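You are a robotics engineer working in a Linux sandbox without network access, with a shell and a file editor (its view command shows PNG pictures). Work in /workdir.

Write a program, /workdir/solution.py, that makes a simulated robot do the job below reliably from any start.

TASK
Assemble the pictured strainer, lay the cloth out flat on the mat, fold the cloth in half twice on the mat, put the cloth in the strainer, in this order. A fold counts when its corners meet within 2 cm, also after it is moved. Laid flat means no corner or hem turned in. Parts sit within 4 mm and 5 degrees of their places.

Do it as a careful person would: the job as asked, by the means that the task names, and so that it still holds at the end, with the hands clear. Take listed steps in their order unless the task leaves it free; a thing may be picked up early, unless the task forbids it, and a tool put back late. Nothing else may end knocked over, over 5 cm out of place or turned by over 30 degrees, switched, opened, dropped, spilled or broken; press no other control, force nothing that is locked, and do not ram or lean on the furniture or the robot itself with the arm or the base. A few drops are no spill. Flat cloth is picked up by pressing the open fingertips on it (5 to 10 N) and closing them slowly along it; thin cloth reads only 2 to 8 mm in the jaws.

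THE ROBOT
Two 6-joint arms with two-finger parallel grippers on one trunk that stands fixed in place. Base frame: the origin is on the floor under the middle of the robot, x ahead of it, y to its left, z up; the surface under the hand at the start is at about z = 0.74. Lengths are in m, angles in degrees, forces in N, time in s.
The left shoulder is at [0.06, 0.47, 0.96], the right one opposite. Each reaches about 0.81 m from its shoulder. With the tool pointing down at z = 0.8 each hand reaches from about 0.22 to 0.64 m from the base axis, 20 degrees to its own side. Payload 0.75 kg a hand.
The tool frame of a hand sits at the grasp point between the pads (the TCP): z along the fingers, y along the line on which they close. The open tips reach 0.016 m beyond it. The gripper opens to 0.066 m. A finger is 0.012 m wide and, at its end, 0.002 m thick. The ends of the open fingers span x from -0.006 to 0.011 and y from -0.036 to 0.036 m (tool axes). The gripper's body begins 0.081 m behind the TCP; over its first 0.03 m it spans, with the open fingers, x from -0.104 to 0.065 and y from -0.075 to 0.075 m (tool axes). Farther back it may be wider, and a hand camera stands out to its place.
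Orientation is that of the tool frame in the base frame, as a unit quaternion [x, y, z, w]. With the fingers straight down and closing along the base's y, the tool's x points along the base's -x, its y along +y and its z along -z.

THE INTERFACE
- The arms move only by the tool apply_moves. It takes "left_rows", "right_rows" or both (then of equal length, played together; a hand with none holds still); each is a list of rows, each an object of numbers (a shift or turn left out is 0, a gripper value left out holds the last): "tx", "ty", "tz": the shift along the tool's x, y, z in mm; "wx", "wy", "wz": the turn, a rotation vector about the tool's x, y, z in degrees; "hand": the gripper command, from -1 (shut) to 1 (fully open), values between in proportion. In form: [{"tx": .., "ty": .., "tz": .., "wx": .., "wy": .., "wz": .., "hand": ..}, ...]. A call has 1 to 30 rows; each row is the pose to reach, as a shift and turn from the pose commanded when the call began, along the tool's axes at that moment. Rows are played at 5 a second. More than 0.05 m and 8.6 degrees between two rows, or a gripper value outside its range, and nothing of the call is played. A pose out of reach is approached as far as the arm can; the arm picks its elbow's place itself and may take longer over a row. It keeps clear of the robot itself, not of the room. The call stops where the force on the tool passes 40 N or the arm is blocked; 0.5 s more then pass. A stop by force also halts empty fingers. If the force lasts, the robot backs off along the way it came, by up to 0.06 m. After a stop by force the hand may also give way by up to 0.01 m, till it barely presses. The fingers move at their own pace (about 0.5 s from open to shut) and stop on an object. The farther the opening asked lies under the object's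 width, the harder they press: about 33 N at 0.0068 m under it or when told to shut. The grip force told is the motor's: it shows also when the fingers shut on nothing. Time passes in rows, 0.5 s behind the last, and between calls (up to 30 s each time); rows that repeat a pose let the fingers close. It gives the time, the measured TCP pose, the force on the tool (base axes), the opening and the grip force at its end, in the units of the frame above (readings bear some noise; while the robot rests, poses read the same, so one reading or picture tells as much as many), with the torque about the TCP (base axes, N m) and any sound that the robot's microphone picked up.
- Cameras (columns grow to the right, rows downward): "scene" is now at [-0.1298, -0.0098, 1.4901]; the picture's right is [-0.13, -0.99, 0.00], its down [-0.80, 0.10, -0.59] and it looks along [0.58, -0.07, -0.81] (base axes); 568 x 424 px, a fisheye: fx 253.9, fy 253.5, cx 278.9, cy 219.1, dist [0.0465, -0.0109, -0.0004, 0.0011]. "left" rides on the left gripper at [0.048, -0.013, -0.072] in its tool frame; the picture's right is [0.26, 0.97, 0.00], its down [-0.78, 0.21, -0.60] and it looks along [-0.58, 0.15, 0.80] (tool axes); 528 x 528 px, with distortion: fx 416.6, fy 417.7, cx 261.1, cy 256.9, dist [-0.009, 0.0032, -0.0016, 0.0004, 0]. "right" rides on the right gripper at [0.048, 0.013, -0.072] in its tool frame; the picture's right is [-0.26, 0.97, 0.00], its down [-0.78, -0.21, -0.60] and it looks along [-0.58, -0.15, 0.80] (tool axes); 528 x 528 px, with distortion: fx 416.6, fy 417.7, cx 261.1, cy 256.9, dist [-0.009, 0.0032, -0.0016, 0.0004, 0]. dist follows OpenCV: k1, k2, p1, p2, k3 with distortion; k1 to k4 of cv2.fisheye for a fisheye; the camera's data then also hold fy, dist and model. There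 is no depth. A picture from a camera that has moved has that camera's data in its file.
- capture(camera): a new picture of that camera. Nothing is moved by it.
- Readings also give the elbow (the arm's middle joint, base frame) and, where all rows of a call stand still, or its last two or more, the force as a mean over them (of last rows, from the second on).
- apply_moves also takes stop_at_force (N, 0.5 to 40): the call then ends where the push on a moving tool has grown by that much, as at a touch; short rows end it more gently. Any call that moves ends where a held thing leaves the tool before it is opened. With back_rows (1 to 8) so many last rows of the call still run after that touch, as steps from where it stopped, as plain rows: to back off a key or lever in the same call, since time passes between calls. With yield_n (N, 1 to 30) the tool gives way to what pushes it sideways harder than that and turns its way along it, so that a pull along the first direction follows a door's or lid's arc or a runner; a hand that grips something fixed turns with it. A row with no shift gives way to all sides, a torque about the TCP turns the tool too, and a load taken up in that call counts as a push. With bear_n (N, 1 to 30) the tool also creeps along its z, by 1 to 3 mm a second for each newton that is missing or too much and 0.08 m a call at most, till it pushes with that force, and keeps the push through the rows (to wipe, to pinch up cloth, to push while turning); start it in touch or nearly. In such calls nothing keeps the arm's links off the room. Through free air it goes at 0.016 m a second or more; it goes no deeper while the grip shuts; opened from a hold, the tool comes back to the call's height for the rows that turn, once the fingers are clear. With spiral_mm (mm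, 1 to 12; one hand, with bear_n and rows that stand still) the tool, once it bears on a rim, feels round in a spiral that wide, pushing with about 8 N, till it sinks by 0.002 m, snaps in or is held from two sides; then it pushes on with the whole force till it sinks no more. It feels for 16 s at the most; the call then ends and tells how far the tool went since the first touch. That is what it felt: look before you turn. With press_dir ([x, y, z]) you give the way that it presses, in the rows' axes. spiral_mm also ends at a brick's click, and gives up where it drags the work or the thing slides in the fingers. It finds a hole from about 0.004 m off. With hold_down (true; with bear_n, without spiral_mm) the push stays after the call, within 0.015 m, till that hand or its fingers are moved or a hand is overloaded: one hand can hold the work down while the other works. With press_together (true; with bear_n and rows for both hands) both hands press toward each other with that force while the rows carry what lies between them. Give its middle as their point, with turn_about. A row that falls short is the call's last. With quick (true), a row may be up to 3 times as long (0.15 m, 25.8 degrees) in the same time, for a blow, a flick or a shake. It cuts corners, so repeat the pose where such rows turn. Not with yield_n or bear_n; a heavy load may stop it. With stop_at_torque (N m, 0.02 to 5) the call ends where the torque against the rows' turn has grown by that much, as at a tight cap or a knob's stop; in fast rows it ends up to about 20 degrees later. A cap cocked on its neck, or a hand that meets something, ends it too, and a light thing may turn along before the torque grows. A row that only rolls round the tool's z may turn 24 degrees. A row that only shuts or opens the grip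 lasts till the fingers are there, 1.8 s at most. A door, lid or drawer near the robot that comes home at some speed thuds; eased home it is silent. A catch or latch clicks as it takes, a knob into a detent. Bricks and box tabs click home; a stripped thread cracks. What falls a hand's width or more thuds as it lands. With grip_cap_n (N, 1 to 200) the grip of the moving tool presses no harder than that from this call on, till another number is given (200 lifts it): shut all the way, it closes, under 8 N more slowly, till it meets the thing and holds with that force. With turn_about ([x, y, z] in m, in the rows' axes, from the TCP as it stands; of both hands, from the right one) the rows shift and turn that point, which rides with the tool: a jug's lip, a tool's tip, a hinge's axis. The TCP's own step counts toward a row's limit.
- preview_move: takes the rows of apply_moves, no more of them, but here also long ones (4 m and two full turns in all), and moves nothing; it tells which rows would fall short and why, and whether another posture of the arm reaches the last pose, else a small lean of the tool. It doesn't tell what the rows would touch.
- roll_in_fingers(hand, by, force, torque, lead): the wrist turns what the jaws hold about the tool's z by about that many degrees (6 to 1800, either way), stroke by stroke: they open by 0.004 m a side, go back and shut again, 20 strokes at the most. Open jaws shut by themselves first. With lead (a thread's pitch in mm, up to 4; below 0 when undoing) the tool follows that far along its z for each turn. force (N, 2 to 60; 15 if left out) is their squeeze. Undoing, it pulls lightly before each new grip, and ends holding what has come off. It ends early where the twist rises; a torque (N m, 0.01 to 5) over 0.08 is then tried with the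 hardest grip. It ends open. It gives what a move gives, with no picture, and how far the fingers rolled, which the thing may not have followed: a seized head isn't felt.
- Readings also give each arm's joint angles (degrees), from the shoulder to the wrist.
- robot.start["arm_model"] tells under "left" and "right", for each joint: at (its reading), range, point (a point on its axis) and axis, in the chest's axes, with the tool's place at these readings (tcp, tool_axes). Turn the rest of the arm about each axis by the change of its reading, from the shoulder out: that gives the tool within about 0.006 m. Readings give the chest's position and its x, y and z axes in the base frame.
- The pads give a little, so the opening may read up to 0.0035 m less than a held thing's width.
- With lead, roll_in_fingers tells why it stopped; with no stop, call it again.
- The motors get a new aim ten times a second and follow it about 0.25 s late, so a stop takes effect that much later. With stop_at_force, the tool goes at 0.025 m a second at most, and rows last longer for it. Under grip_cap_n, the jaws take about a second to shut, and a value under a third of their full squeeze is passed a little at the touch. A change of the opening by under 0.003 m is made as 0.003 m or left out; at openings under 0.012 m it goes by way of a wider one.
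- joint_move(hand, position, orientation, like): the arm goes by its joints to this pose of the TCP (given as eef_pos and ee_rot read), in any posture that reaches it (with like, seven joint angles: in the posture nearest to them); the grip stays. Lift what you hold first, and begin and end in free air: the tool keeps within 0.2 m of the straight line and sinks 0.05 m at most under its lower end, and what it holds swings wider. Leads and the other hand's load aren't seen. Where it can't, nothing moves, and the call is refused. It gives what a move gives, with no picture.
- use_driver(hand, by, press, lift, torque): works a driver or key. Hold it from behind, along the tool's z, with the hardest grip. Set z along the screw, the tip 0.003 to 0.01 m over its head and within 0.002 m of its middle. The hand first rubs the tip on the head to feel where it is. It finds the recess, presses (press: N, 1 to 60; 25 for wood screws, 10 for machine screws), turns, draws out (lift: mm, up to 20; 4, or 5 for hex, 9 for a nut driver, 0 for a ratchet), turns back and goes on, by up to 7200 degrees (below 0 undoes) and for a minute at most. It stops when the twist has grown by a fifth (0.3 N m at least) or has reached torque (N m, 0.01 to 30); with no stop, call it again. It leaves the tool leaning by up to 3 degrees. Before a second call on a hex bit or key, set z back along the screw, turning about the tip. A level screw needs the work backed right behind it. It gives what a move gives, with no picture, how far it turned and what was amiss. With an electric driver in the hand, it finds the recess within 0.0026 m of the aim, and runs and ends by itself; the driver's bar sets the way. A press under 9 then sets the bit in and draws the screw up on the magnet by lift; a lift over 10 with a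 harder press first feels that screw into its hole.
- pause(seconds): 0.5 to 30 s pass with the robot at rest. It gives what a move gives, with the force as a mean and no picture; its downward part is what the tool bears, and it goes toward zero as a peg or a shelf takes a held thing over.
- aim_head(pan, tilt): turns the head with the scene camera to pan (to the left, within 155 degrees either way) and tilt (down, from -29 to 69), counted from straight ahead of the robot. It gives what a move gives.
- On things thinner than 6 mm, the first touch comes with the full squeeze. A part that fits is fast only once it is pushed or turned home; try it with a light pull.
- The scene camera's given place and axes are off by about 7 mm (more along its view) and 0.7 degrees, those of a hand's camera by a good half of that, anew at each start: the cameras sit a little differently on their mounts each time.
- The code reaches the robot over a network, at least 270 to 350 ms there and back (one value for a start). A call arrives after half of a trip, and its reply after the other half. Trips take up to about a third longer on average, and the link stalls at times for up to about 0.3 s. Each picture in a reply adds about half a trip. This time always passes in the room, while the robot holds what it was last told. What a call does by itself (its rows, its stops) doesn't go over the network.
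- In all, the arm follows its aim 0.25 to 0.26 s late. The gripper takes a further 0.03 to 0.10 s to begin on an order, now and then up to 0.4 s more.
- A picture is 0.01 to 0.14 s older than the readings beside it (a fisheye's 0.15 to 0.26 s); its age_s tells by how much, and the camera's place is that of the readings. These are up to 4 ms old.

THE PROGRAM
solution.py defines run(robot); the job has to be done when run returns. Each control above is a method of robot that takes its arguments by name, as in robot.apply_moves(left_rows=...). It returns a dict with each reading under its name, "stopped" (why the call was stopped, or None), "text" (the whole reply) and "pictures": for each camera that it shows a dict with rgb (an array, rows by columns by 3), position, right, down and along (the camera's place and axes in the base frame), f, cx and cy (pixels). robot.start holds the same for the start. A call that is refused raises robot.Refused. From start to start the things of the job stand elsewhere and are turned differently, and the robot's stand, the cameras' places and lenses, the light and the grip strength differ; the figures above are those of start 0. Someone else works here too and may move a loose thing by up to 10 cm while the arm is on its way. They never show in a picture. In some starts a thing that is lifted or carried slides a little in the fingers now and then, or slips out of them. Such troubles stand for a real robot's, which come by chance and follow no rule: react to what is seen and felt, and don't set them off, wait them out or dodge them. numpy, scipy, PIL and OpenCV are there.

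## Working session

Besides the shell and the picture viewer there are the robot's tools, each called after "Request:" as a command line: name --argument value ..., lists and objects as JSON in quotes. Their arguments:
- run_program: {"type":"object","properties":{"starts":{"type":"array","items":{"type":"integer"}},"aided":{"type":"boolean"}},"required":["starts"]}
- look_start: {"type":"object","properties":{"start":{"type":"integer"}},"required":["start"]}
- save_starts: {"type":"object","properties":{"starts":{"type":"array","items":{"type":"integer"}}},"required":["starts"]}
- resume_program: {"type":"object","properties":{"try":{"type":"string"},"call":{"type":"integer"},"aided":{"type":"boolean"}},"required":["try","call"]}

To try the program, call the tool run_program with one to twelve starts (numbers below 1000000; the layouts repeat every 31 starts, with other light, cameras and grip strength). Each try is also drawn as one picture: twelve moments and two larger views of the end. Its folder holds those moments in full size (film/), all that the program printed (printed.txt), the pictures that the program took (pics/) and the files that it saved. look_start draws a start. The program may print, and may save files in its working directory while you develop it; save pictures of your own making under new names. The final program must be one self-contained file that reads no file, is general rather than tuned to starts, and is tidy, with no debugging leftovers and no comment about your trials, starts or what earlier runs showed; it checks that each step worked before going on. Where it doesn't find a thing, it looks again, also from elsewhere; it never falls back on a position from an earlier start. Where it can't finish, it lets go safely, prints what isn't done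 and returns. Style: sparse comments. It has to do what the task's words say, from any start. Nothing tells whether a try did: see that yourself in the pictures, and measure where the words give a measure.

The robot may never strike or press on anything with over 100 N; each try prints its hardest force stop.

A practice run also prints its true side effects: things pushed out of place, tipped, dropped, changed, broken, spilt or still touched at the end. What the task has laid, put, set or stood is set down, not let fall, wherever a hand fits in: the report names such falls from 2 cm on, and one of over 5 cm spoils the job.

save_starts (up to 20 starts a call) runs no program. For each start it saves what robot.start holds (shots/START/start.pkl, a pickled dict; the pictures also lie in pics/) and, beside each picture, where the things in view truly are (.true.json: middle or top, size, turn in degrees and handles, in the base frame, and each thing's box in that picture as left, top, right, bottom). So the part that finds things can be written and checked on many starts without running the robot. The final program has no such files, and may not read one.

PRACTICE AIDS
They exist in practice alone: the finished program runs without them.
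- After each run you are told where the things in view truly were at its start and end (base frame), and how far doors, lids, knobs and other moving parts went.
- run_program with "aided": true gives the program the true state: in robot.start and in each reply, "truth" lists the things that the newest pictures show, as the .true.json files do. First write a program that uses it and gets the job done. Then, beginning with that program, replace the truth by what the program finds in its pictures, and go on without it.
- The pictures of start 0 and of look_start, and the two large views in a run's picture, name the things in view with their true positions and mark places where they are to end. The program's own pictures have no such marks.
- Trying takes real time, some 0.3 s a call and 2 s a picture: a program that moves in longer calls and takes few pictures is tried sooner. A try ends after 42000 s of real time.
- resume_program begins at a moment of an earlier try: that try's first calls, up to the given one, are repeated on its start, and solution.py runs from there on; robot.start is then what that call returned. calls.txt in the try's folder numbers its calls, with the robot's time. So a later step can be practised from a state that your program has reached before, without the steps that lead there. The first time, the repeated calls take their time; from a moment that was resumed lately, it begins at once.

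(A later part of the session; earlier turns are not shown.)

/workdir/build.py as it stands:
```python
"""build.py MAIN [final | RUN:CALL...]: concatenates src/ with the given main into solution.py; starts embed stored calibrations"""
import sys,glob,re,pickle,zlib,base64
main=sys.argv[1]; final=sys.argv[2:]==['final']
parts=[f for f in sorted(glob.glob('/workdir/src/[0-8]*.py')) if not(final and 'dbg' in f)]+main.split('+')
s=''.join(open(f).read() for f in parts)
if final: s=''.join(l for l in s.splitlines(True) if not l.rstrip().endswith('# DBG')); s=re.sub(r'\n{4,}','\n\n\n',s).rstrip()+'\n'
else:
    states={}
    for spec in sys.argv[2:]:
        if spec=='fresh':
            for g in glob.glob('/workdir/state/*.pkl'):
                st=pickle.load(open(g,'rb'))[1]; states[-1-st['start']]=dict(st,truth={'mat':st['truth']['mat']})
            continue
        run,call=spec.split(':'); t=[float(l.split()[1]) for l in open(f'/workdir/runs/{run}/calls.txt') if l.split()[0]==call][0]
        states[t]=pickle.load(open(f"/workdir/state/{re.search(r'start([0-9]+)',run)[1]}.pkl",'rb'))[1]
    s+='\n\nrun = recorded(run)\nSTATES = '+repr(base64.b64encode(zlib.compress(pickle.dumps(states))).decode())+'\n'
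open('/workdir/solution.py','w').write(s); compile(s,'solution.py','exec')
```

```bash
cd /workdir && cat exp/b1.py; cat bb.sh; cat QUEUE
```

```text
def pop():
    lines = open('/workdir/QUEUE').read().strip().split('\n')
    open('/workdir/QUEUE', 'w').write('\n'.join(lines[1:] or lines))
    dbg('VARIANT', lines[0])
    return eval('dict(' + lines[0] + ')')


def spine_carry(work, depth=0.012, opening=0.044, drag=0.02, **_):
    rig, right = work.rig, work.rig.right
    c = true_corners(work.mat).mean(0)
    sight = work.see(c + [-0.07, 0.07, 0], 0.12)
    quad = sight.quad()
    inward = spin(90) @ unit(quad[1] - quad[0])
    pinch = Pinch((quad[0] + quad[1]) / 2 + inward * depth, heading(inward), opening, creep=0.006)
    length = 0.138 - depth - opening / 2
    path = landing(work.sieve[:3, 3] - AWAY * (length - 0.069) + UP * (MESH_HEIGHT + 0.014), -AWAY, length, drag)
    route = [pinch.spot + UP * 0.04, at(pinch.spot + AWAY * 0.03, 0.88), at(pinch.spot + AWAY * 0.04, path[0][2]), *path]
    turns = {right: np.r_[0, 0, 0, [-heading(inward)] * len(path)]}
    poses = work.choose({right: pinch}, {right: route}, turns)[1]
    if not work.pinch({right: pinch}, poses):
        return False
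    dbg_layers('pinched', work); rig.look(right)
    work.carry({right: route[:4]}, part(turns, 0, 4), 0.018)
    rig.rest(1)
    dbg_layers('hung', work); rig.look(); rig.look(right)
    work.carry({right: route[4:]}, step=0.018, lean=np.cross(AWAY, UP) * 30)
    dbg_layers('laid', work); rig.look(right)
    work.release(Release(30, 0.03, 0.02, 0.005), -AWAY)
    return work.lies_in_sieve()


def trace(work, mode='cross', s=0.11, inset=0.035, opening=0.044, slide=0.0, lift=0.05, enter=0.012, depth=0.016, z=0.003, low=0.02, crest=0.025, **_):
    rig, left, right = work.rig, work.rig.left, work.rig.right
    (hb, ht), (fb, ft) = DBG['zed']
    c = true_corners(work.mat)
    if mode == 'spine':
        quad = work.see(c.mean(0) + [-0.07, 0.07, 0], 0.12).quad()
        corner, along, hb = at(quad[2], MAT_TOP), unit(quad[1] - quad[2]), fb
        inward, s = spin(-90) @ along, norm(quad[1] - quad[2]) - s
        pinch = Pinch(corner + along * s + inward * inset, heading(-along), opening, slide)
    else:
        corner, along = at(c[hb], MAT_TOP), unit(at(c[fb] - c[hb], 0))
        inward = spin(90) @ along
        pinch = Pinch(corner + along * s + inward * inset, heading(along if mode == 'cross' else inward), opening, slide)
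    poses = work.choose({left: pinch})[1]
    if not work.pinch({left: pinch}, poses):
        return False
    dbg_layers('pinched', work)
    lean = np.cross(-inward, UP) * 40
    work.carry({left: [pinch.spot + UP * h for h in np.linspace(0.008, lift, 5)]}, step=0.01, lean=lean)
    dbg_layers('lifted', work); dbg('lean', upright(left.tool())[0])
    clamp = Clamp([(depth - 0.07, 0.004 + z + 0.042, 0.066), (depth - 0.01, 0.004 + z + 0.004, 0.066), (depth, 0.004 + z, 0.066)],
                  [(depth + 0.003 * k, 0.004 + z + 0.009 * k, 0.066 * (1 - k)) for k in (0.25, 0.5, 0.7, 0.85, 1)], 0.018)
    route, skew = work.clamp_route(right, corner + along * (s - enter), inward, clamp, 0)
    dbg('gap', [hand_gap(left.tool(), T) for T in route[:4]])
    rig.go({right: route[0]}, 0.066)
    rig.follow({right: route[1:2]}, 0.022)
    rig.settle([right], 0.0015, 0.7, 2)
    rig.look(right)
    rig.follow({right: route[2:3]}, 0.012)
    rig.settle([right], 0.0015, 0.7, 2)
    work.creep({right: route[3:4]})
    dbg_layers('under', work); rig.look(right)
    T, gone = route[3], 0
    for i in range(8):
        rest = (tips(T) - true_corners(work.mat)[hb]) @ along - crest
        if rest < 0.003 and i > 1:
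            break
        step = np.clip(rest, 0.001, 0.02)
        T, gone = shifted(T, -along * step), gone + step
        work.creep({right: [T], left: [shifted(left.tool(left.goal), UP * (low - lift) / 2 * (i < 2))]})
        dbg_layers('traced %d' % (gone * 1000), work); i < 2 and rig.look(right)
    rig.look(right)
    route = [shifted(S, -along * gone) for S in route]
    work.squeeze(right, route[4:], clamp.shut)
    dbg_layers('clamped', work); dbg_bite(work, right); rig.look(right)
    rig.holding.append(right)
    work.carry({left: [pinch.spot + UP * 0.01]}, step=0.01, lean=lean)
    work.release(PLAIN, keep=[right])
    dbg_layers('handed', work)
    rig.move(right, shifted(route[-1], -along * 0.03), step=0.006)
    dbg_layers('pulled', work)
    work.look(corner + along * (0.06 if mode == 'spine' else 0.13) + inward * 0.07, 0.17)
    rig.holding = []


def run(robot):
    rig, mat, sieve = restore(robot)
    work = Laundry(rig, mat, sieve)
    DBG['limit'] = DBG['t'] + 600
    c = true_corners(mat)
    if np.ptp(c[:, :2], axis=0).max() > 0.2:
        order = np.argsort(c[:, 0])
        DBG['zed'] = [sorted(pair, key=lambda i: c[i, 2]) for pair in (order[:2], order[2:])]
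    else:
        a, b, c, d = np.argsort(c[:, 2])
        DBG['zed'] = (d, c), (a, b)
    dbg_layers('begin', work)
    V = pop()
    globals()[V.pop('do')](work, **V)
python3 build.py exp/b1.py 037_start4:384 037_start7:393 037_start15:341 037_start0:423 037_start13:530 045_start13:615 037_start4:436 037_start7:531 037_start13:577
do='trace', mode='fence', inset=0.022, opening=0.034, slide=0.012, enter=0.03, depth=0.03, lift=0.06
```

```bash
cd /workdir && cat src/20_arm.py
```

```text
# ---------------------------------------------------------------- arms

JOINTS = [0, 1, 3, 4, 5, 6]
FULL_OPEN = 0.066
TIP = 0.016
# The soft joints: spring rates, sag per N m of gravity torque and half the friction band.
STIFFNESS = np.array([43.0, 265.0, 227.0, 10.4, 37.0, 10.4])
SAG = np.radians([0.0, 0.19, 0.22, 1.6, 0.6, 0.0])
BAND = np.radians([0.22, 0.58, 0.35, 0.08, 0.05, 0.2])
# Spread of the unknown errors: the arm's base pose, the joints' zeros and the camera's mount.
ERROR_SPREAD = np.r_[[0.005] * 3, [0.01] * 3, [0.015] * 3, [0.05] * 3, [0.003] * 3, [0.005] * 3]
SAFE_HEIGHT = 0.87
TRUNK = [(0.171, 0.6, 0.85), (0.15, 0.19, 0.97)]
FOREARM_RADIUS = 0.03
HAND = Shape([[(-8, -22, -30), (8, 22, 0)], [(-18, -46, -81), (18, 46, -30)], [(-35, -76, -102), (35, 76, -76)],
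              [(-122, -25, -150), (0, 25, -100)], [(30, -27, -100), (65, 27, -66)], [(-35, -35, -230), (35, 35, -100)]],
             None, spacing=15)
HAND_CORNERS = np.array([corner for box in HAND.boxes for corner in itertools.product(*box.T)])


def tips(T):
    return apply(T, [0, 0, TIP])


def hand_gap(A, B):
    return min(HAND.distance(A, apply(B, HAND.points)), HAND.distance(B, apply(A, HAND.points)))


def arm_gap(joints):
    """The least distance between the two arms' hands and forearms at these joint angles."""
    hands = [arm.tool(q) for arm, q in joints.items()]
    forearms = [np.linspace(*arm.chain(q)[1][[2, 4]], 20) for arm, q in joints.items()]
    return min(hand_gap(*hands), *(HAND.distance(T, line) - FOREARM_RADIUS for T, line in zip(hands, forearms[::-1])))


class Arm:
    """Kinematics, calibration and command state of one arm. Joint angles are as the motors read them."""

    def __init__(self, name, start):
        model = start['arm_model'][name]
        chest = np.array(start['chest position'])
        self.name = name
        self.side = 1 if name == 'left' else -1
        self.home = np.radians(model['at'])[JOINTS]
        self.limits = np.radians(model['range'])[JOINTS]
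        self.points = np.array(model['point'])[JOINTS] + chest
        self.axes = unit(np.array(model['axis'])[JOINTS])
        self.tcp = pose(np.array(model['tcp']) + chest, orthonormal(np.array(model['tool_axes']).T))
        self.shoulder = self.points[1]
        camera = View(start['pictures'][name], 1)
        self.given_mount, self.lens = inverse(self.tcp) @ camera.given, (camera.f, camera.c)
        self.set_errors(np.zeros(18))
        self.q = self.goal = self.aim = self.home.copy()
        self.lost = True
        self.way = np.zeros(6)
        self.bias = np.zeros(6)
        self.width = start[name + '_width']
        self.balance = np.ones(3)
        self.fingers = None

    def set_errors(self, errors):
        self.base = nudged(pose(self.shoulder), errors[:6]) @ pose(-self.shoulder)
        self.zeros = errors[6:12]
        self.mount = nudged(self.given_mount, errors[12:])

    def chain(self, q):
        R, t = np.eye(3), np.zeros(3)
        points, axes = np.empty((6, 3)), np.empty((6, 3))
        for i in range(6):
            points[i], axes[i] = R @ self.points[i] + t, R @ self.axes[i]
            Q = turn(axes[i] * (q[i] - self.home[i]))
            R, t = Q @ R, Q @ (t - points[i]) + points[i]
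        return pose(t, R) @ self.tcp, points, axes

    def jacobian(self, q):
        T, points, axes = self.chain(q)
        return T, np.r_[np.cross(axes, T[:3, 3] - points).T, axes.T]

    def solve(self, target, q):
        """Joint angles that put the nominal chain at the target, or None."""
        for _ in range(30):
            T, J = self.jacobian(q)
            error = difference(target, T)
            if np.abs(error).max() < 2e-5:
                return q
            step = np.linalg.solve(J.T @ J + 1e-6 * np.eye(6), J.T @ error)
            q = q + step * min(1, 0.6 / np.abs(step).max())
        return None

    def tool(self, q=None):
        """Where the tool truly is."""
        return self.base @ self.chain((self.q if q is None else q) + self.zeros)[0]

    def reach(self, T, near=None, margin=3.0):
        """Joint angles for a true tool pose, elbow up and clear of the trunk, limits and singularities, or None."""
        target = inverse(self.base) @ T
        wrist = apply(target, [0, 0, -norm(self.points[4] - self.tcp[:3, 3])])
        if (np.abs(wrist) < [0.18, 0.25, 1.09]).all():
            return None
        wrist = wrist - self.shoulder
        if norm(wrist) > norm(self.points[2] - self.shoulder) + norm(self.points[4] - self.points[2]):
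            return None
        if near is None:
            q = np.radians([heading(wrist) * self.axes[0, 2], 20, 95, 0, 50, 0])
            seed, _, axes = self.chain(q)
            q[5] = difference(target, seed)[3:] @ axes[5]
        else:
            q = near + self.zeros
        q = self.solve(target, q)
        if q is None:
            return None
        q = wrap(q, 2 * np.pi) - self.zeros
        low = np.maximum(self.limits[:, 0], np.radians([-180, -180, 22, -130, 8, -180]))
        high = np.minimum(self.limits[:, 1], np.radians([180, 180, 165, 130, 180, 180]))
        if not np.all((q > low + np.radians(margin)) & (q < high - np.radians(margin))):
            return None
        hand = np.abs(apply(self.chain(q)[0], HAND_CORNERS))
        return None if any((hand < np.add(box, 0.001 * margin)).all(1).any() for box in TRUNK) else q

    def command(self, q, force):
        """The joint command that brings the arm to q against gravity and friction, and pushes with force."""
        T, points, axes = self.chain(q)
        masses = [((points[1] + points[2]) / 2, 0.8, 1), ((points[2] + points[4]) / 2, 0.7, 2),
                  (points[4] + 0.09 * T[:3, 2], 0.6, 5)]
        gravity = sum((np.cross(p - points, -9.8 * m * UP) * axes).sum(1) * (np.arange(6) <= last)
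                      for p, m, last in masses)
        torque = np.cross(axes, T[:3, 3] - points) @ force
        return q - SAG * gravity + BAND * self.way + self.bias + torque / STIFFNESS

    def read(self, reply):
        q = np.radians(reply[self.name + '_joint angles'])[JOINTS]
        T, J = self.jacobian(q)
        error = np.array(reply[self.name + '_eef_pos']) - T[:3, 3]
        self.q = q + J[:3].T @ np.linalg.solve(J[:3] @ J[:3].T + 0.01 * np.eye(3), error)
        self.width = reply[self.name + '_width']

    def bearing(self, p):
        return heading(np.asarray(p)[:2] - self.shoulder[:2])

    def drawn_in(self, T, distance):
        return shifted(T, -toward(self.bearing(T[:3, 3])) * distance)

    def leaned_out(self, R, p, degrees):
        return turn(np.cross(toward(self.bearing(p)), UP) * np.radians(degrees)) @ R

    def viewpoint(self, target, R, distance, pixel_row=-0.2):
        """The tool pose from which the hand camera sees the target, a little off the fingers' side of the picture."""
        ray = R @ self.mount[:3, :3] @ unit([0, pixel_row, 1])
        return pose(target - ray * distance - R @ self.mount[:3, 3], R)


class Rig:
    """The robot: both arms, in true poses, and the cameras."""

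    def __init__(self, robot):
        self.robot = robot
        self.left, self.right = self.arms = Arm('left', robot.start), Arm('right', robot.start)
        self.scene_error = np.zeros(6)
        self.scene_balance = np.ones(3)
        self.stopped = None
        self.holding = []

    def other(self, arm):
        return self.right if arm is self.left else self.left

    def take(self, reply):
        for arm in self.arms:
            arm.read(reply)
        self.stopped = reply['stopped'] or next((line for line in reply['text'].splitlines() if 'out of reach' in line), None)

    def look(self, arm=None):
        """A picture of the arm's hand camera, or of the scene camera."""
        name = arm.name if arm else 'scene'
        picture = self.robot.capture(camera=name)['pictures'][name]
        if arm is None:
            view = View(picture, self.scene_balance)
            view.T = nudged(view.given, self.scene_error)
        else:
            view = View(picture, arm.balance, arm.fingers)
            q = arm.solve(view.given @ inverse(arm.given_mount), arm.q)
            view.q = arm.q = arm.q if q is None else q
            view.T = arm.tool() @ arm.mount
        view.arm = arm
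        dbg_view(view)  # DBG
        return view

    def rise(self, arm, height, width=None):
        """Straight up, drawing in toward the shoulder if the arm would not reach."""
        T = arm.tool(arm.goal)
        for inward in np.arange(0, 0.2, 0.01):
            goal = arm.drawn_in(shifted(T, UP * height), inward)
            if arm.reach(goal, arm.goal) is not None:
                return self.move(arm, goal, step=0.025, width=width)

    def vantage(self, arm, target, yaw, lean, distance, pixel_row):
        """The reachable pose nearest to the wanted one from which the hand camera sees the target, or None."""
        for extra in (0, 4, 8, 12, 16, 20, 24, 28, 32, 36, 40, 45, 50, -8, -16, -24):
            R = arm.leaned_out(tool_down(yaw, lean), target, extra)
            T = arm.viewpoint(target, R, distance + 0.002 * max(extra, 0), pixel_row)
            if T[2, 3] > SAFE_HEIGHT and arm.reach(T, margin=4) is not None and self.way({arm: T}):
                return T

    def look_at(self, arm, target, yaw, lean, distance, pixel_row=-0.1):
        """A list with the picture from that vantage, if there is one."""
        T = self.vantage(arm, target, yaw, lean, distance, pixel_row)
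        if T is None:
            return []
        self.go({arm: T})
        return [self.look(arm)]

    def rest(self, seconds):
        self.take(self.robot.pause(seconds=seconds))

    def sync(self, arm, q):
        """Go to q by a joint move, after which the commanded pose is known."""
        arm.way, arm.bias = np.sign(q - arm.q), np.zeros(6)
        aim = arm.command(q, np.zeros(3))
        T = arm.chain(aim)[0]
        with contextlib.suppress(self.robot.Refused):
            self.take(self.robot.joint_move(hand=arm.name, position=T[:3, 3].tolist(),
                                            orientation=Rotation.from_matrix(T[:3, :3]).as_quat().tolist(),
                                            like=np.insert(np.degrees(aim), 2, 0.0).tolist()))
            arm.goal, arm.aim, arm.lost = q, aim, False

    def play(self, paths, widths=None, forces=None, **options):
        """Follow joint paths of equal length. Widths and forces may be given per arm, as one value or one per row."""
        count = len(next(iter(paths.values())))
        aims, grips = {}, {}
        for arm, path in paths.items():
            push = np.broadcast_to((forces or {}).get(arm, np.zeros(3)), (count, 3))
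            aims[arm] = [arm.aim]
            for before, q, force in zip([arm.goal] + list(path), path, push):
                arm.way = np.where(np.abs(q - before) > np.radians(0.03), np.sign(q - before), arm.way)
                aims[arm].append(arm.command(q, force))
            if (widths or {}).get(arm) is not None:
                grips[arm] = np.broadcast_to(widths[arm], count)
            arm.goal = path[-1]
        rows = []
        for i in range(count):
            steps = [difference(arm.chain(a[i + 1])[0], arm.chain(a[i])[0]) for arm, a in aims.items()]
            parts = int(max(max(norm(s[:3]) / 0.048, np.degrees(norm(s[3:])) / 8.3) for s in steps)) + 1
            rows += [(i, {arm: a[i] + (a[i + 1] - a[i]) * k / parts for arm, a in aims.items()})
                     for k in range(1, parts + 1)]
        for first in range(0, len(rows), 30):
            batch = rows[first:first + 30]
            call = {arm.name + '_rows': [self.row(arm, row[arm], grips[arm][i] if arm in grips else None)
                                         for i, row in batch] for arm in paths}
            self.take(self.robot.apply_moves(**call, **options))
            for arm in paths:
                arm.aim = batch[-1][1][arm]
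            dbg_play(self, paths, forces, first + 30 >= len(rows))  # DBG
            if self.stopped:
                for arm in paths:
                    arm.goal, arm.lost, arm.bias = arm.q, True, np.zeros(6)
                    arm.aim = arm.command(arm.q, np.zeros(3))
                return False
        return True

    @staticmethod
    def row(arm, aim, width):
        step = inverse(arm.chain(arm.aim)[0]) @ arm.chain(aim)[0]
        values = np.r_[step[:3, 3] * 1000, np.degrees(rotvec(step[:3, :3]))]
        row = dict(zip(('tx', 'ty', 'tz', 'wx', 'wy', 'wz'), values.tolist()))
        if width is not None:
            row['hand'] = float(np.clip(2 * width / FULL_OPEN - 1, -1, 1))
        return row

    @staticmethod
    def lines(routes, step, begin=None):
        """Joint paths along straight lines through each arm's poses, all arms passing them together."""
        paths = {arm: [begin[arm] if begin else arm.goal] for arm in routes}
        for leg in zip(*routes.values()):
            starts = [arm.tool(paths[arm][-1]) for arm in routes]
            moves = [difference(T, S) for T, S in zip(leg, starts)]
            count = int(max(max(norm(m[:3]) / step, np.degrees(norm(m[3:])) / 7) for m in moves)) + 1
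            for arm, S, m in zip(routes, starts, moves):
                for k in range(1, count + 1):
                    T = nudged(S, m * k / count)
                    detours = (D for d in np.arange(0, 0.08, 0.003) for D in (arm.drawn_in(T, d), shifted(T, [d / 2, 0, 0])))
                    q = next((q for q in (arm.reach(D, paths[arm][-1], margin=0) for D in detours) if q is not None), None)
                    if q is None or np.abs(q - paths[arm][-1]).max() > 1:
                        raise Failed(f'the {arm.name} arm does not reach its way')
                    paths[arm].append(q)
        return {arm: path[1:] for arm, path in paths.items()}

    def follow(self, routes, step=0.035, **options):
        for arm, route in routes.items():
            arm.bias = arm.bias * np.exp(-norm(route[-1][:3, 3] - arm.tool(arm.goal)[:3, 3]) / 0.1)
        return self.play(self.lines(routes, step), **options)

    def move(self, arm, *poses, step=0.035, width=None, force=np.zeros(3), **options):
        return self.follow({arm: poses}, step, widths={arm: width}, forces={arm: force}, **options)

    def travel(self, goals, widths=None):
        """Free moves by the joints, for hands that are above the things on the table."""
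        paths = {}
        for arm, T in goals.items():
            q = arm.reach(T, margin=0)
            if q is None:
                raise Failed(f'the {arm.name} arm does not reach its goal')
            if arm.lost:
                self.sync(arm, arm.q)
            paths[arm], arm.bias = q, np.zeros(6)
        count = 1
        for arm, q in paths.items():
            marks = [arm.tool(arm.goal + (q - arm.goal) * t) for t in np.linspace(0, 1, 9)]
            moves = np.array([difference(b, a) for a, b in zip(marks, marks[1:])])
            count = max(count, int(8 * max(norm(moves[:, :3]).max() / 0.044, np.degrees(norm(moves[:, 3:]).max()) / 7.8)) + 1)
        return self.play({arm: np.linspace(arm.goal, q, count + 1)[1:] for arm, q in paths.items()},
                         widths if isinstance(widths, dict) else dict.fromkeys(paths, widths))

    def way(self, goals):
        """Stages of free moves to the goals in which the arms keep apart, or None."""
        def apart(stages):
            joints = [{arm: arm.goal for arm in self.arms}]
            for stage in stages:
                joints.append(joints[-1] | {arm: arm.reach(T, margin=0) for arm, T in stage.items()})
            return all(q is not None for qs in joints for q in qs.values()) and all(
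                arm_gap({arm: a[arm] + (b[arm] - a[arm]) * t for arm in a}) > least
                for a, b in zip(joints, joints[1:]) for t in np.linspace(0.1, 1, 12))

        least = min(0.008, arm_gap({arm: arm.goal for arm in self.arms}))
        free = [arm for arm in self.arms if arm not in self.holding]
        back = {arm: shifted(arm.tool(arm.goal), [0, 0.09 * arm.side, 0.01]) for arm in free}
        short = {arm: shifted(T, [0, 0.09 * arm.side, 0.01]) for arm, T in goals.items()}
        parked = {arm: self.parked(arm) for arm in free}
        ways = [[goals], [short, goals], [back, goals], [back, short, goals], [parked, goals], [back, parked, goals],
                [parked, short, goals]]
        return next(filter(apart, ways), None)

    def go(self, goals, widths=FULL_OPEN):
        """Free moves at a safe height; a free arm makes room."""
        for _ in range(3):
            for arm in self.arms:
                if arm not in self.holding and tips(arm.tool())[2] < SAFE_HEIGHT - 0.025:
                    self.rise(arm, SAFE_HEIGHT - tips(arm.tool(arm.goal))[2])
            way = self.way(goals)
            dbg('NO WAY') if not way else None  # DBG
            if way and all(self.travel(stage, widths) for stage in way):
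                return
            for arm in set(self.arms) - set(self.holding):
                with contextlib.suppress(Failed):
                    self.move(arm, shifted(arm.tool(arm.goal), [0, 0.05 * arm.side, 0]))
        raise Failed('the hands are in each other\'s way')

    def settle(self, arms, tolerance=0.001, turn_tolerance=0.5, tries=4):
        """Correct what sag and friction have left between the arms and their goals."""
        for _ in range(tries):
            off = [arm for arm in arms if not self.arrived(arm, tolerance, turn_tolerance)]
            if not off:
                return True
            for arm in off:
                error = arm.goal - arm.q
                error[np.abs(error) < np.radians([0.05, 0.05, 0.05, 0.12, 0.08, 0.25])] = 0
                arm.way = np.where(error * arm.way > 0, arm.way, np.where(error == 0, arm.way, np.sign(error) * 0.9))
                arm.bias = arm.bias + 0.7 * np.clip(error, -0.04, 0.04)
            self.play({arm: [arm.goal] for arm in off})
        return all(self.arrived(arm, tolerance, turn_tolerance) for arm in arms)

    @staticmethod
    def arrived(arm, tolerance, turn_tolerance):
        error = difference(arm.tool(arm.goal), arm.tool())
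        return norm(error[:3]) < tolerance and np.degrees(norm(error[3:])) < turn_tolerance

    def grip(self, arms, width, force=np.zeros(3), **options):
        return self.play({arm: [arm.goal] for arm in arms}, {arm: width for arm in arms},
                         {arm: force for arm in arms}, **options)

    @staticmethod
    def parked(arm):
        return pose([0.34, 0.56 * arm.side, 0.98], tool_down(0))

    def park(self, *arms):
        away = [arm for arm in arms or self.arms if norm(difference(arm.tool(), self.parked(arm))) > 0.05 or arm.width < 0.06]
        if away:
            self.go({arm: self.parked(arm) for arm in away})
```

```bash
cd /workdir && cat src/75_spread.py src/90_main.py
```

```text
# ---------------------------------------------------------------- laying the cloth flat

AWAY = toward(0)
# Where the fingertips meet, along the hem and inward from a corner, and their opening.
HEM_GRIPS = [(0.014, 0.011, 0.032), (0.014, 0.016, 0.04)]
ONE_LAYER = 0.0033


def corner_pinch(corner, along, grip, straight=False):
    """A pinch across that hem of the corner which runs most nearly along the given way; also the hem's direction."""
    inset, depth, opening = grip
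    side = np.sign(np.cross(along, corner.inward)[2]) or 1
    hem = along if straight else spin(-45 * side) @ corner.inward
    inward = spin(90 * side) @ hem
    return Pinch(corner.place + hem * inset + inward * depth, heading(inward), opening, slack=45, creep=0.006), hem


def tip_pinch(corner, top_layer):
    """A pinch across the corner's tip; a narrow one takes only the top layer."""
    depth, opening = (0.02, 0.026) if top_layer else (0.015, 0.042)
    return Pinch(corner.place + corner.inward * depth, heading(corner.inward) + 90, opening, slack=45)


def second_pinches(sight, held, doubled):
    """Costs and pinches on a corner next to the held one or, unless the cloth lies doubled, on a hem by the farthest."""
    farthest = norm(sight.outline - held).max()
    for corner in sight.corners:
        distance = norm(corner.place - held)
        if doubled:
            if 0.17 < distance < 0.29:
                yield corner.doubt, tip_pinch(corner, True)
        elif distance > max(farthest - 0.015, SIDE):
            for hem in sight.legs(corner):
                length = min(norm(hem - corner.place), 0.11)
                spot = corner.place + unit(hem - corner.place) * max(length - 0.02, 0.02)
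                inward = sight.inward(spot, 0.015)
                yield (corner.doubt + abs(corner.angle - 90) / 30 + 3 - 30 * length,
                       Pinch(spot + inward * 0.011, heading(inward), 0.032, slack=30, creep=0.006))
        elif distance > 0.19:
            yield 2 * corner.doubt - 1, corner_pinch(corner, unit(held - corner.place), HEM_GRIPS[0])[0]


def is_square(sight, area, side, stray):
    """Whether the footprint is a square of at least that area and side, from which the outline strays no farther."""
    if sight.area < area:
        return False
    _, sides, strays = sight.rectangle()
    dbg('square?', sight.area, np.round(sides * 1000), strays)  # DBG
    return sides.min() > side and strays < stray


class Spreading(Handling):
    def __init__(self, rig, mat, sieve):
        super().__init__(rig, mat, sieve)
        # The flat cloth's place: on the mat, and as far as it allows in both arms' reach.
        self.place = self.middle + [-0.012, np.clip(-0.4 * self.middle[1], -0.02, 0.01), 0]
        self.aloft = at([0.45, self.place[1] + 0.015], 1.01)
        # Pinched corners stay curled up. Once the cloth has been turned over, the near ones curl down, as the folds need them.
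        self.turned_over = False

    def over_edge(self, end, length, low):
        """A landing that draws the hanging cloth up over the table's near edge, which unrolls its hem."""
        marks = (0.02, length + 0.04), (-0.08, length + 0.025), (-0.08, low), (0.01, low)
        return [at([self.middle[0] - MAT_HALF + x, end[1]], TABLE + z) for x, z in marks] + [end]

    def lay(self, routes, way, style, keep=()):
        """Follow the routes, which go that way and down to the mat, and let go there."""
        if not self.carry(routes, step=0.018, lean=np.cross(-way, UP) * style.lean):
            return False
        self.release(style, way, keep)
        return True

    def line(self, middle, width):
        return {arm: middle + [0, arm.side * width / 2, 0] for arm in self.rig.arms}

    def through(self, points):
        return self.carry({arm: [p] for arm, p in points.items()})

    def stretch(self, width):
        """Part the hands over the mat till the cloth just holds them back; returns how far apart they are then, or None if it is lost."""
        rig, lags = self.rig, []
        for wanted in np.arange(min(width, 0.39) - 0.012, 0.4, 0.012):
            if not self.through(self.line(self.aloft, wanted)):
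                return None
            width = tips(rig.left.tool())[1] - tips(rig.right.tool())[1]
            lags.append(wanted - width)
            if len(lags) > 2 and lags[-1] > min(np.min(lags[1:]), 0.003) + 0.0045:
                break
        dbg('stretched', width, dbg_widths(self)); dbg_cloth('taut', self)  # DBG
        return width - 0.002

    def laying_path(self, width, gathered):
        length = min(SIDE - gathered, SIDE ** 2 / (width + 0.025))
        end = self.place + [length - SIDE / 2, max(0, self.middle[1] - 0.145 + width / 2 - self.place[1]), 0.008]
        return self.over_edge(end, length, length - 0.035)

    def lay_out(self, width, gathered, style, keep=()):
        """Lay the cloth that hangs between the hands down."""
        if width is None:
            return False
        first, *path = [self.line(p, width) for p in self.laying_path(width, gathered)]
        if not self.through(first):
            return False
        self.rig.rest(0.8)
        dbg_cloth('curtain', self); dbg(dbg_widths(self))  # DBG
        return self.lay({arm: [points[arm] for points in path] for arm in self.rig.arms}, AWAY, style, keep)

    # ------------------------------------------------------------ from a heap

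    def take_corner(self, corners, top_layer):
        """Pinch the first corner in reach, with the left hand if it gets there. Returns the arm that holds it."""
        for arm, corner in itertools.product(self.rig.arms, corners):
            pinches = {arm: tip_pinch(corner, top_layer)}
            cost, poses = self.choose(pinches)
            if cost < 8:
                dbg('CORNER', arm.name, corner.place, corner.doubt, 'off', dbg_off(self, corner.place), cost, top_layer)  # DBG
                return arm if self.pinch(pinches, poses, tries=2, most=ONE_LAYER if top_layer else FULL_OPEN) else None
        raise Failed('no corner of the cloth is in reach')

    def hang(self, arm, point, roll):
        """Lift the held cloth clear of the table and bring it to point, with the wrist at that angle."""
        T = arm.tool(arm.goal)
        here, inward = tips(T), unit(at(point - tips(T), 0))
        swing = arm.bearing(point) + roll - arm.bearing(here) - wrap(heading(-upright(T)[1][:, 0]) - arm.bearing(here))
        self.rig.park(self.rig.other(arm))
        route = [here + inward * 0.03 + UP * 0.11, at(here + inward * 0.11, 1.09), point]
        return self.carry({arm: route}, {arm: np.array([0, 0.6, 1]) * swing})

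    def trail(self):
        """The left hand hangs the cloth over the mat and draws it down along it. Returns the sight of it."""
        rig, start = self.rig, np.array([0.42, min(self.middle[1], -0.01), 1.13])
        if self.hang(rig.left, start, -30):
            rig.rest(1)
            if self.carry({rig.left: [start + [0, 0.02, -0.04], at(start + [0, 0.36, 0], MAT_TOP + 0.02)]}, step=0.02):
                return self.look(start + [-0.02, 0.1, 0], 0.17)

    def take_second(self, sight, doubled):
        """The right hand pinches the likeliest of the second pinches that it reaches."""
        rig = self.rig
        dbg_cloth('kite', self); dbg('area', sight.area)  # DBG
        for cost, pinch in sorted(second_pinches(sight, self.held_at()[rig.left], doubled), key=lambda option: option[0]):
            dbg('tip', cost, pinch.spot[:2], 'off', dbg_off(self, pinch.spot), norm(pinch.spot - self.held_at()[rig.left]))  # DBG
            poses = self.choose({rig.right: pinch})[1]
            if poses:
                return self.pinch({rig.right: pinch}, poses, tries=2 + doubled, most=ONE_LAYER if doubled else FULL_OPEN)
        return False

    def take_up(self):
        """Lift the cloth with both hands and stretch it in front of the robot; returns how far apart they are, or None."""
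        points = self.held_at()
        apart = points[self.rig.left] - points[self.rig.right]
        width = min(norm(apart) - 0.01, 0.39)
        routes = {arm: [points[arm] + UP * 0.05, p] for arm, p in self.line(self.aloft, width - 0.012).items()}
        return self.stretch(width) if self.carry(routes, dict.fromkeys(routes, [0, wrap(90 - heading(apart))])) else None

    def open_out(self, corners, top_layer):
        """Hang the cloth from a corner, take it with the other hand as well, and lay it out.

        While it comes down doubled, the left hand holds on and the right one changes to a corner next to the held one.
        """
        rig, arm = self.rig, self.take_corner(corners, top_layer)
        if arm is rig.right:
            return (self.hang(arm, np.array([0.36, self.middle[1] - 0.06, 1.1]), 0)
                    and self.carry({arm: [at([0.34, 0.13], MAT_TOP + 0.02)]}, step=0.02))
        sight = arm and self.trail()
        for doubled in (False, True, True):
            if not (sight and sight.found and self.take_second(sight, doubled) and self.lay_out(self.take_up(), 0.02, LOW, [rig.left])):
                return False
            sight = self.look(self.place - AWAY * 0.02, 0.17)
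            if sight.area > 0.7:
                break
        self.release(LOW)
        return True

    # ------------------------------------------------------------ by two corners

    def pair_job(self, sight, a, b, grip):
        """The cost of lifting the cloth by the corners a (left hand) and b and laying it on the mat, and a function that does so."""
        rig, along, straight = self.rig, unit(b.place - a.place), sight.off_hem(a, b) < 0.04
        (left, left_hem), (right, right_hem) = corner_pinch(a, along, grip, straight), corner_pinch(b, -along, grip, straight)
        pinches, middle, apart = {rig.left: left, rig.right: right}, (left.spot + right.spot) / 2, left.spot - right.spot
        swing, gathered = wrap(90 - heading(apart)), grip[1] + grip[2] / 2
        width = np.clip(norm(b.place - a.place), 0.262, 0.272) - 2 * grip[0] + 0.003
        inward = unit(sight.points.mean(0) - middle)
        near = (spin(swing) @ inward)[0] > 0
        path = self.laying_path(width, gathered)
        lifts = [middle + inward * 0.01 + UP * 0.04, at(middle + inward * 0.04, 0.87), at(middle * 0.6 + path[0] * 0.4, 0.96),
                 at(middle * 0.3 + path[0] * 0.7, 1.02)]
        shares = np.array([0, 0, 0.5] + [1] * (len(path) + 1))
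        slack = max(min(norm(apart), width) - 0.017, 0.15)
        widths = [norm(apart) - 0.004] + [slack] * 3 + [width] * len(path)
        routes = {arm: [p + spin(swing * s) @ unit(apart) * arm.side * w / 2 for p, s, w in zip(lifts + path, shares, widths)] for arm in rig.arms}
        turns = {arm: (swing + wrap(heading(-apart) - heading(hem))) * shares for arm, hem in zip(rig.arms, (left_hem, -right_hem))}
        cost, poses = self.choose(pinches, routes, turns)

        def job():
            self.turned_over = near and sight.area > 0.6
            return (self.pinch(pinches, poses) and self.carry(part(routes, 0, 1)) and self.carry(part(routes, 1, 4), part(turns, 1, 4))
                    and self.lay_out(width if straight else self.stretch(slack + 0.01), gathered, PLAIN if near else LOW))

        dbg('hem', cost, [dbg_off(self, c.place) for c in (a, b)], [dbg_ids(self, c.place)[0] for c in (a, b)], straight, 'near' if near else 'far')  # DBG
        return cost + abs(swing) / 60 + 3 * (not near), job

    def lay_by_corners(self, sight, pairs, grip):
        best = np.inf, None
        for doubt, a, b in pairs:
            for left, right in ((a, b), (b, a)):
                if doubt + 1 < best[0] and left.place[1] > right.place[1] - 0.08:
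                    cost, job = self.pair_job(sight, left, right, grip)
                    best = min(best, (doubt + cost / 3, job), key=lambda option: option[0])
        if best[1] is None:
            raise Failed('no two corners of the cloth are in reach')
        return best[1]()

    # ------------------------------------------------------------ truing

    def square_up(self, sight, diagonal):
        """Press the corners of a diagonal down, and stretch it if it is the shorter one."""
        quad = sight.quad()
        lengths = norm(quad[:2] - quad[2:])
        near, far = sight.rectangle()[0][[diagonal, diagonal + 2]]
        short = (lengths[1 - diagonal] - lengths[diagonal]) / 2
        pull, outward = short + 0.007 if short > 0.003 else 0, unit(near - far)
        dbg('diagonal', diagonal, short, pull)  # DBG
        strokes = [Pinch(near + outward * (pull - 0.016), heading(outward), 0, pull, slack=90, press=4),
                   Pinch(far + outward * 0.016, heading(-outward), 0, slack=90, press=5)]
        return self.smooth(dict(zip(self.rig.arms, strokes[::-1] if diagonal else strokes)), 0.008)

    def draw_on_mat(self, sight):
        """Draw the flat cloth to its place by the two corners that lead."""
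        quad = sight.quad()
        middle = quad.mean(0)
        leading = sorted(sorted(quad, key=lambda p: (middle - p) @ (self.place - middle))[:2], key=lambda p: -p[1])
        spots = {arm: p + unit(middle - p) * 0.05 for arm, p in zip(self.rig.arms, leading)}
        swing = -wrap(heading(quad[3] + quad[2] - quad[1] - quad[0]), 90)
        return self.draw(spots, np.linspace(middle, self.place, 4), np.linspace(0, swing, 4))

    def on_mat(self, sight):
        dbg('on mat', square_distance(self.mat, sight.quad()).max() - MAT_HALF)  # DBG
        return square_distance(self.mat, sight.quad()).max() < MAT_HALF + 0.006

    def true_up(self, sight):
        """Bring a cloth that lies nearly flat onto the mat, press its corners down and make it square. Returns the new sight."""
        pressed = False
        for _ in range(5):
            quad = sight.quad()
            lengths = norm(quad[:2] - quad[2:])
            if not self.on_mat(sight) and self.attempt(self.draw_on_mat, sight):
                pass
            elif pressed and np.ptp(lengths) < 0.006:
                break
            else:
                for diagonal in np.argsort(-lengths)[int(pressed):]:
                    self.attempt(self.square_up, sight, diagonal)
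                pressed = True
            sight = self.find(sight.middle)
            dbg_cloth('SQUARED', self)  # DBG
            if not is_square(sight, 0.97, 0.245, 0.022):
                break
        return sight

    def spread(self, sight, loose=None):
        """Lay the cloth flat on the mat, and return the sight of it. A folded cloth is first taken by the corner nearest to loose."""
        pair_tries = fruitless = truings = 0
        self.turned_over = False
        for rounds in range(24):
            dbg_cloth('STATE', self); dbg('area', sight.area)  # DBG
            if (self.turned_over or rounds > 15) and is_square(sight, 0.99, 0.25, 0.019):
                sight, ease, truings = self.true_up(sight), min(truings, 3) / 3, truings + 1
                if is_square(sight, 1.02 - 0.025 * ease, 0.262 - 0.006 * ease, 0.012 + 0.002 * ease) and self.on_mat(sight):
                    return sight
            pairs = [pair for pair in sight.pairs() if pair[0] < (9 if sight.area > 0.7 else 7)][:3]
            if loose is None and pairs and sight.area > 0.33 and abs(sight.middle[1]) < 0.25 and pair_tries < (8 if sight.area > 0.7 else 2):
                done = self.attempt(self.lay_by_corners, sight, pairs, HEM_GRIPS[pair_tries // 2 % 2])
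                pair_tries += 1 if done else 2
            else:
                skip = fruitless % max(1, min(3, len(sight.corners)))
                corners = sight.corners[skip:] + sight.corners[:skip] if loose is None else sorted(sight.corners, key=lambda c: norm(c.place - loose))
                done = self.attempt(self.open_out, corners, loose is not None)
                pair_tries, fruitless, loose, self.turned_over = 0, fruitless + 1, None, False
            sight = self.find(self.place if done else sight.middle)
            fruitless *= sight.area < 0.62
        raise Failed('the cloth could not be laid flat')


# ---------------------------------------------------------------- the job

STEPS = ['assemble the strainer', 'lay the cloth flat', 'fold the cloth twice', 'put the cloth in the strainer']


def do_laundry(work, done):
    """A cloth that does not come out neatly is laid flat again; each time the limits are eased a little."""
    work.last_seen = work.find()
    for ease in (0, 0.001, 0.003, 0.006, 0.02):
        del done[1:]
        sight = work.spread(work.last_seen, work.loose)
        dbg_cloth('FLAT', work)  # DBG
        done.append(STEPS[1])
        work.attempt(work.find_strainer)
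        sight = work.fold_twice(sight, ease)
        if sight and is_folded(sight, 2, ease):
            done.append(STEPS[2])
            work.attempt(work.find_strainer)
            if work.stow(sight, ease) and work.lies_in_sieve():
                return done.append(STEPS[3])
        dbg('AGAIN', ease); DBG.update(limit=DBG['again'])  # DBG
    raise Failed('the cloth did not come out neatly')


def run(robot):
    rig, done = Rig(robot), []
    try:
        mat = calibrate(rig)
        sieve = assemble(rig, mat)
        done.append(STEPS[0])
        dbg_keep(rig, mat, sieve)  # DBG
        do_laundry(Laundry(rig, mat, sieve), done)
    except (Failed, robot.Refused) as trouble:
        dbg('FAILED', traceback.format_exc())  # DBG
        print(f'Stopped because {trouble}. Not done: {", ".join(STEPS[len(done):])}.')
    with contextlib.suppress(Failed, robot.Refused):
        rig.park()
```

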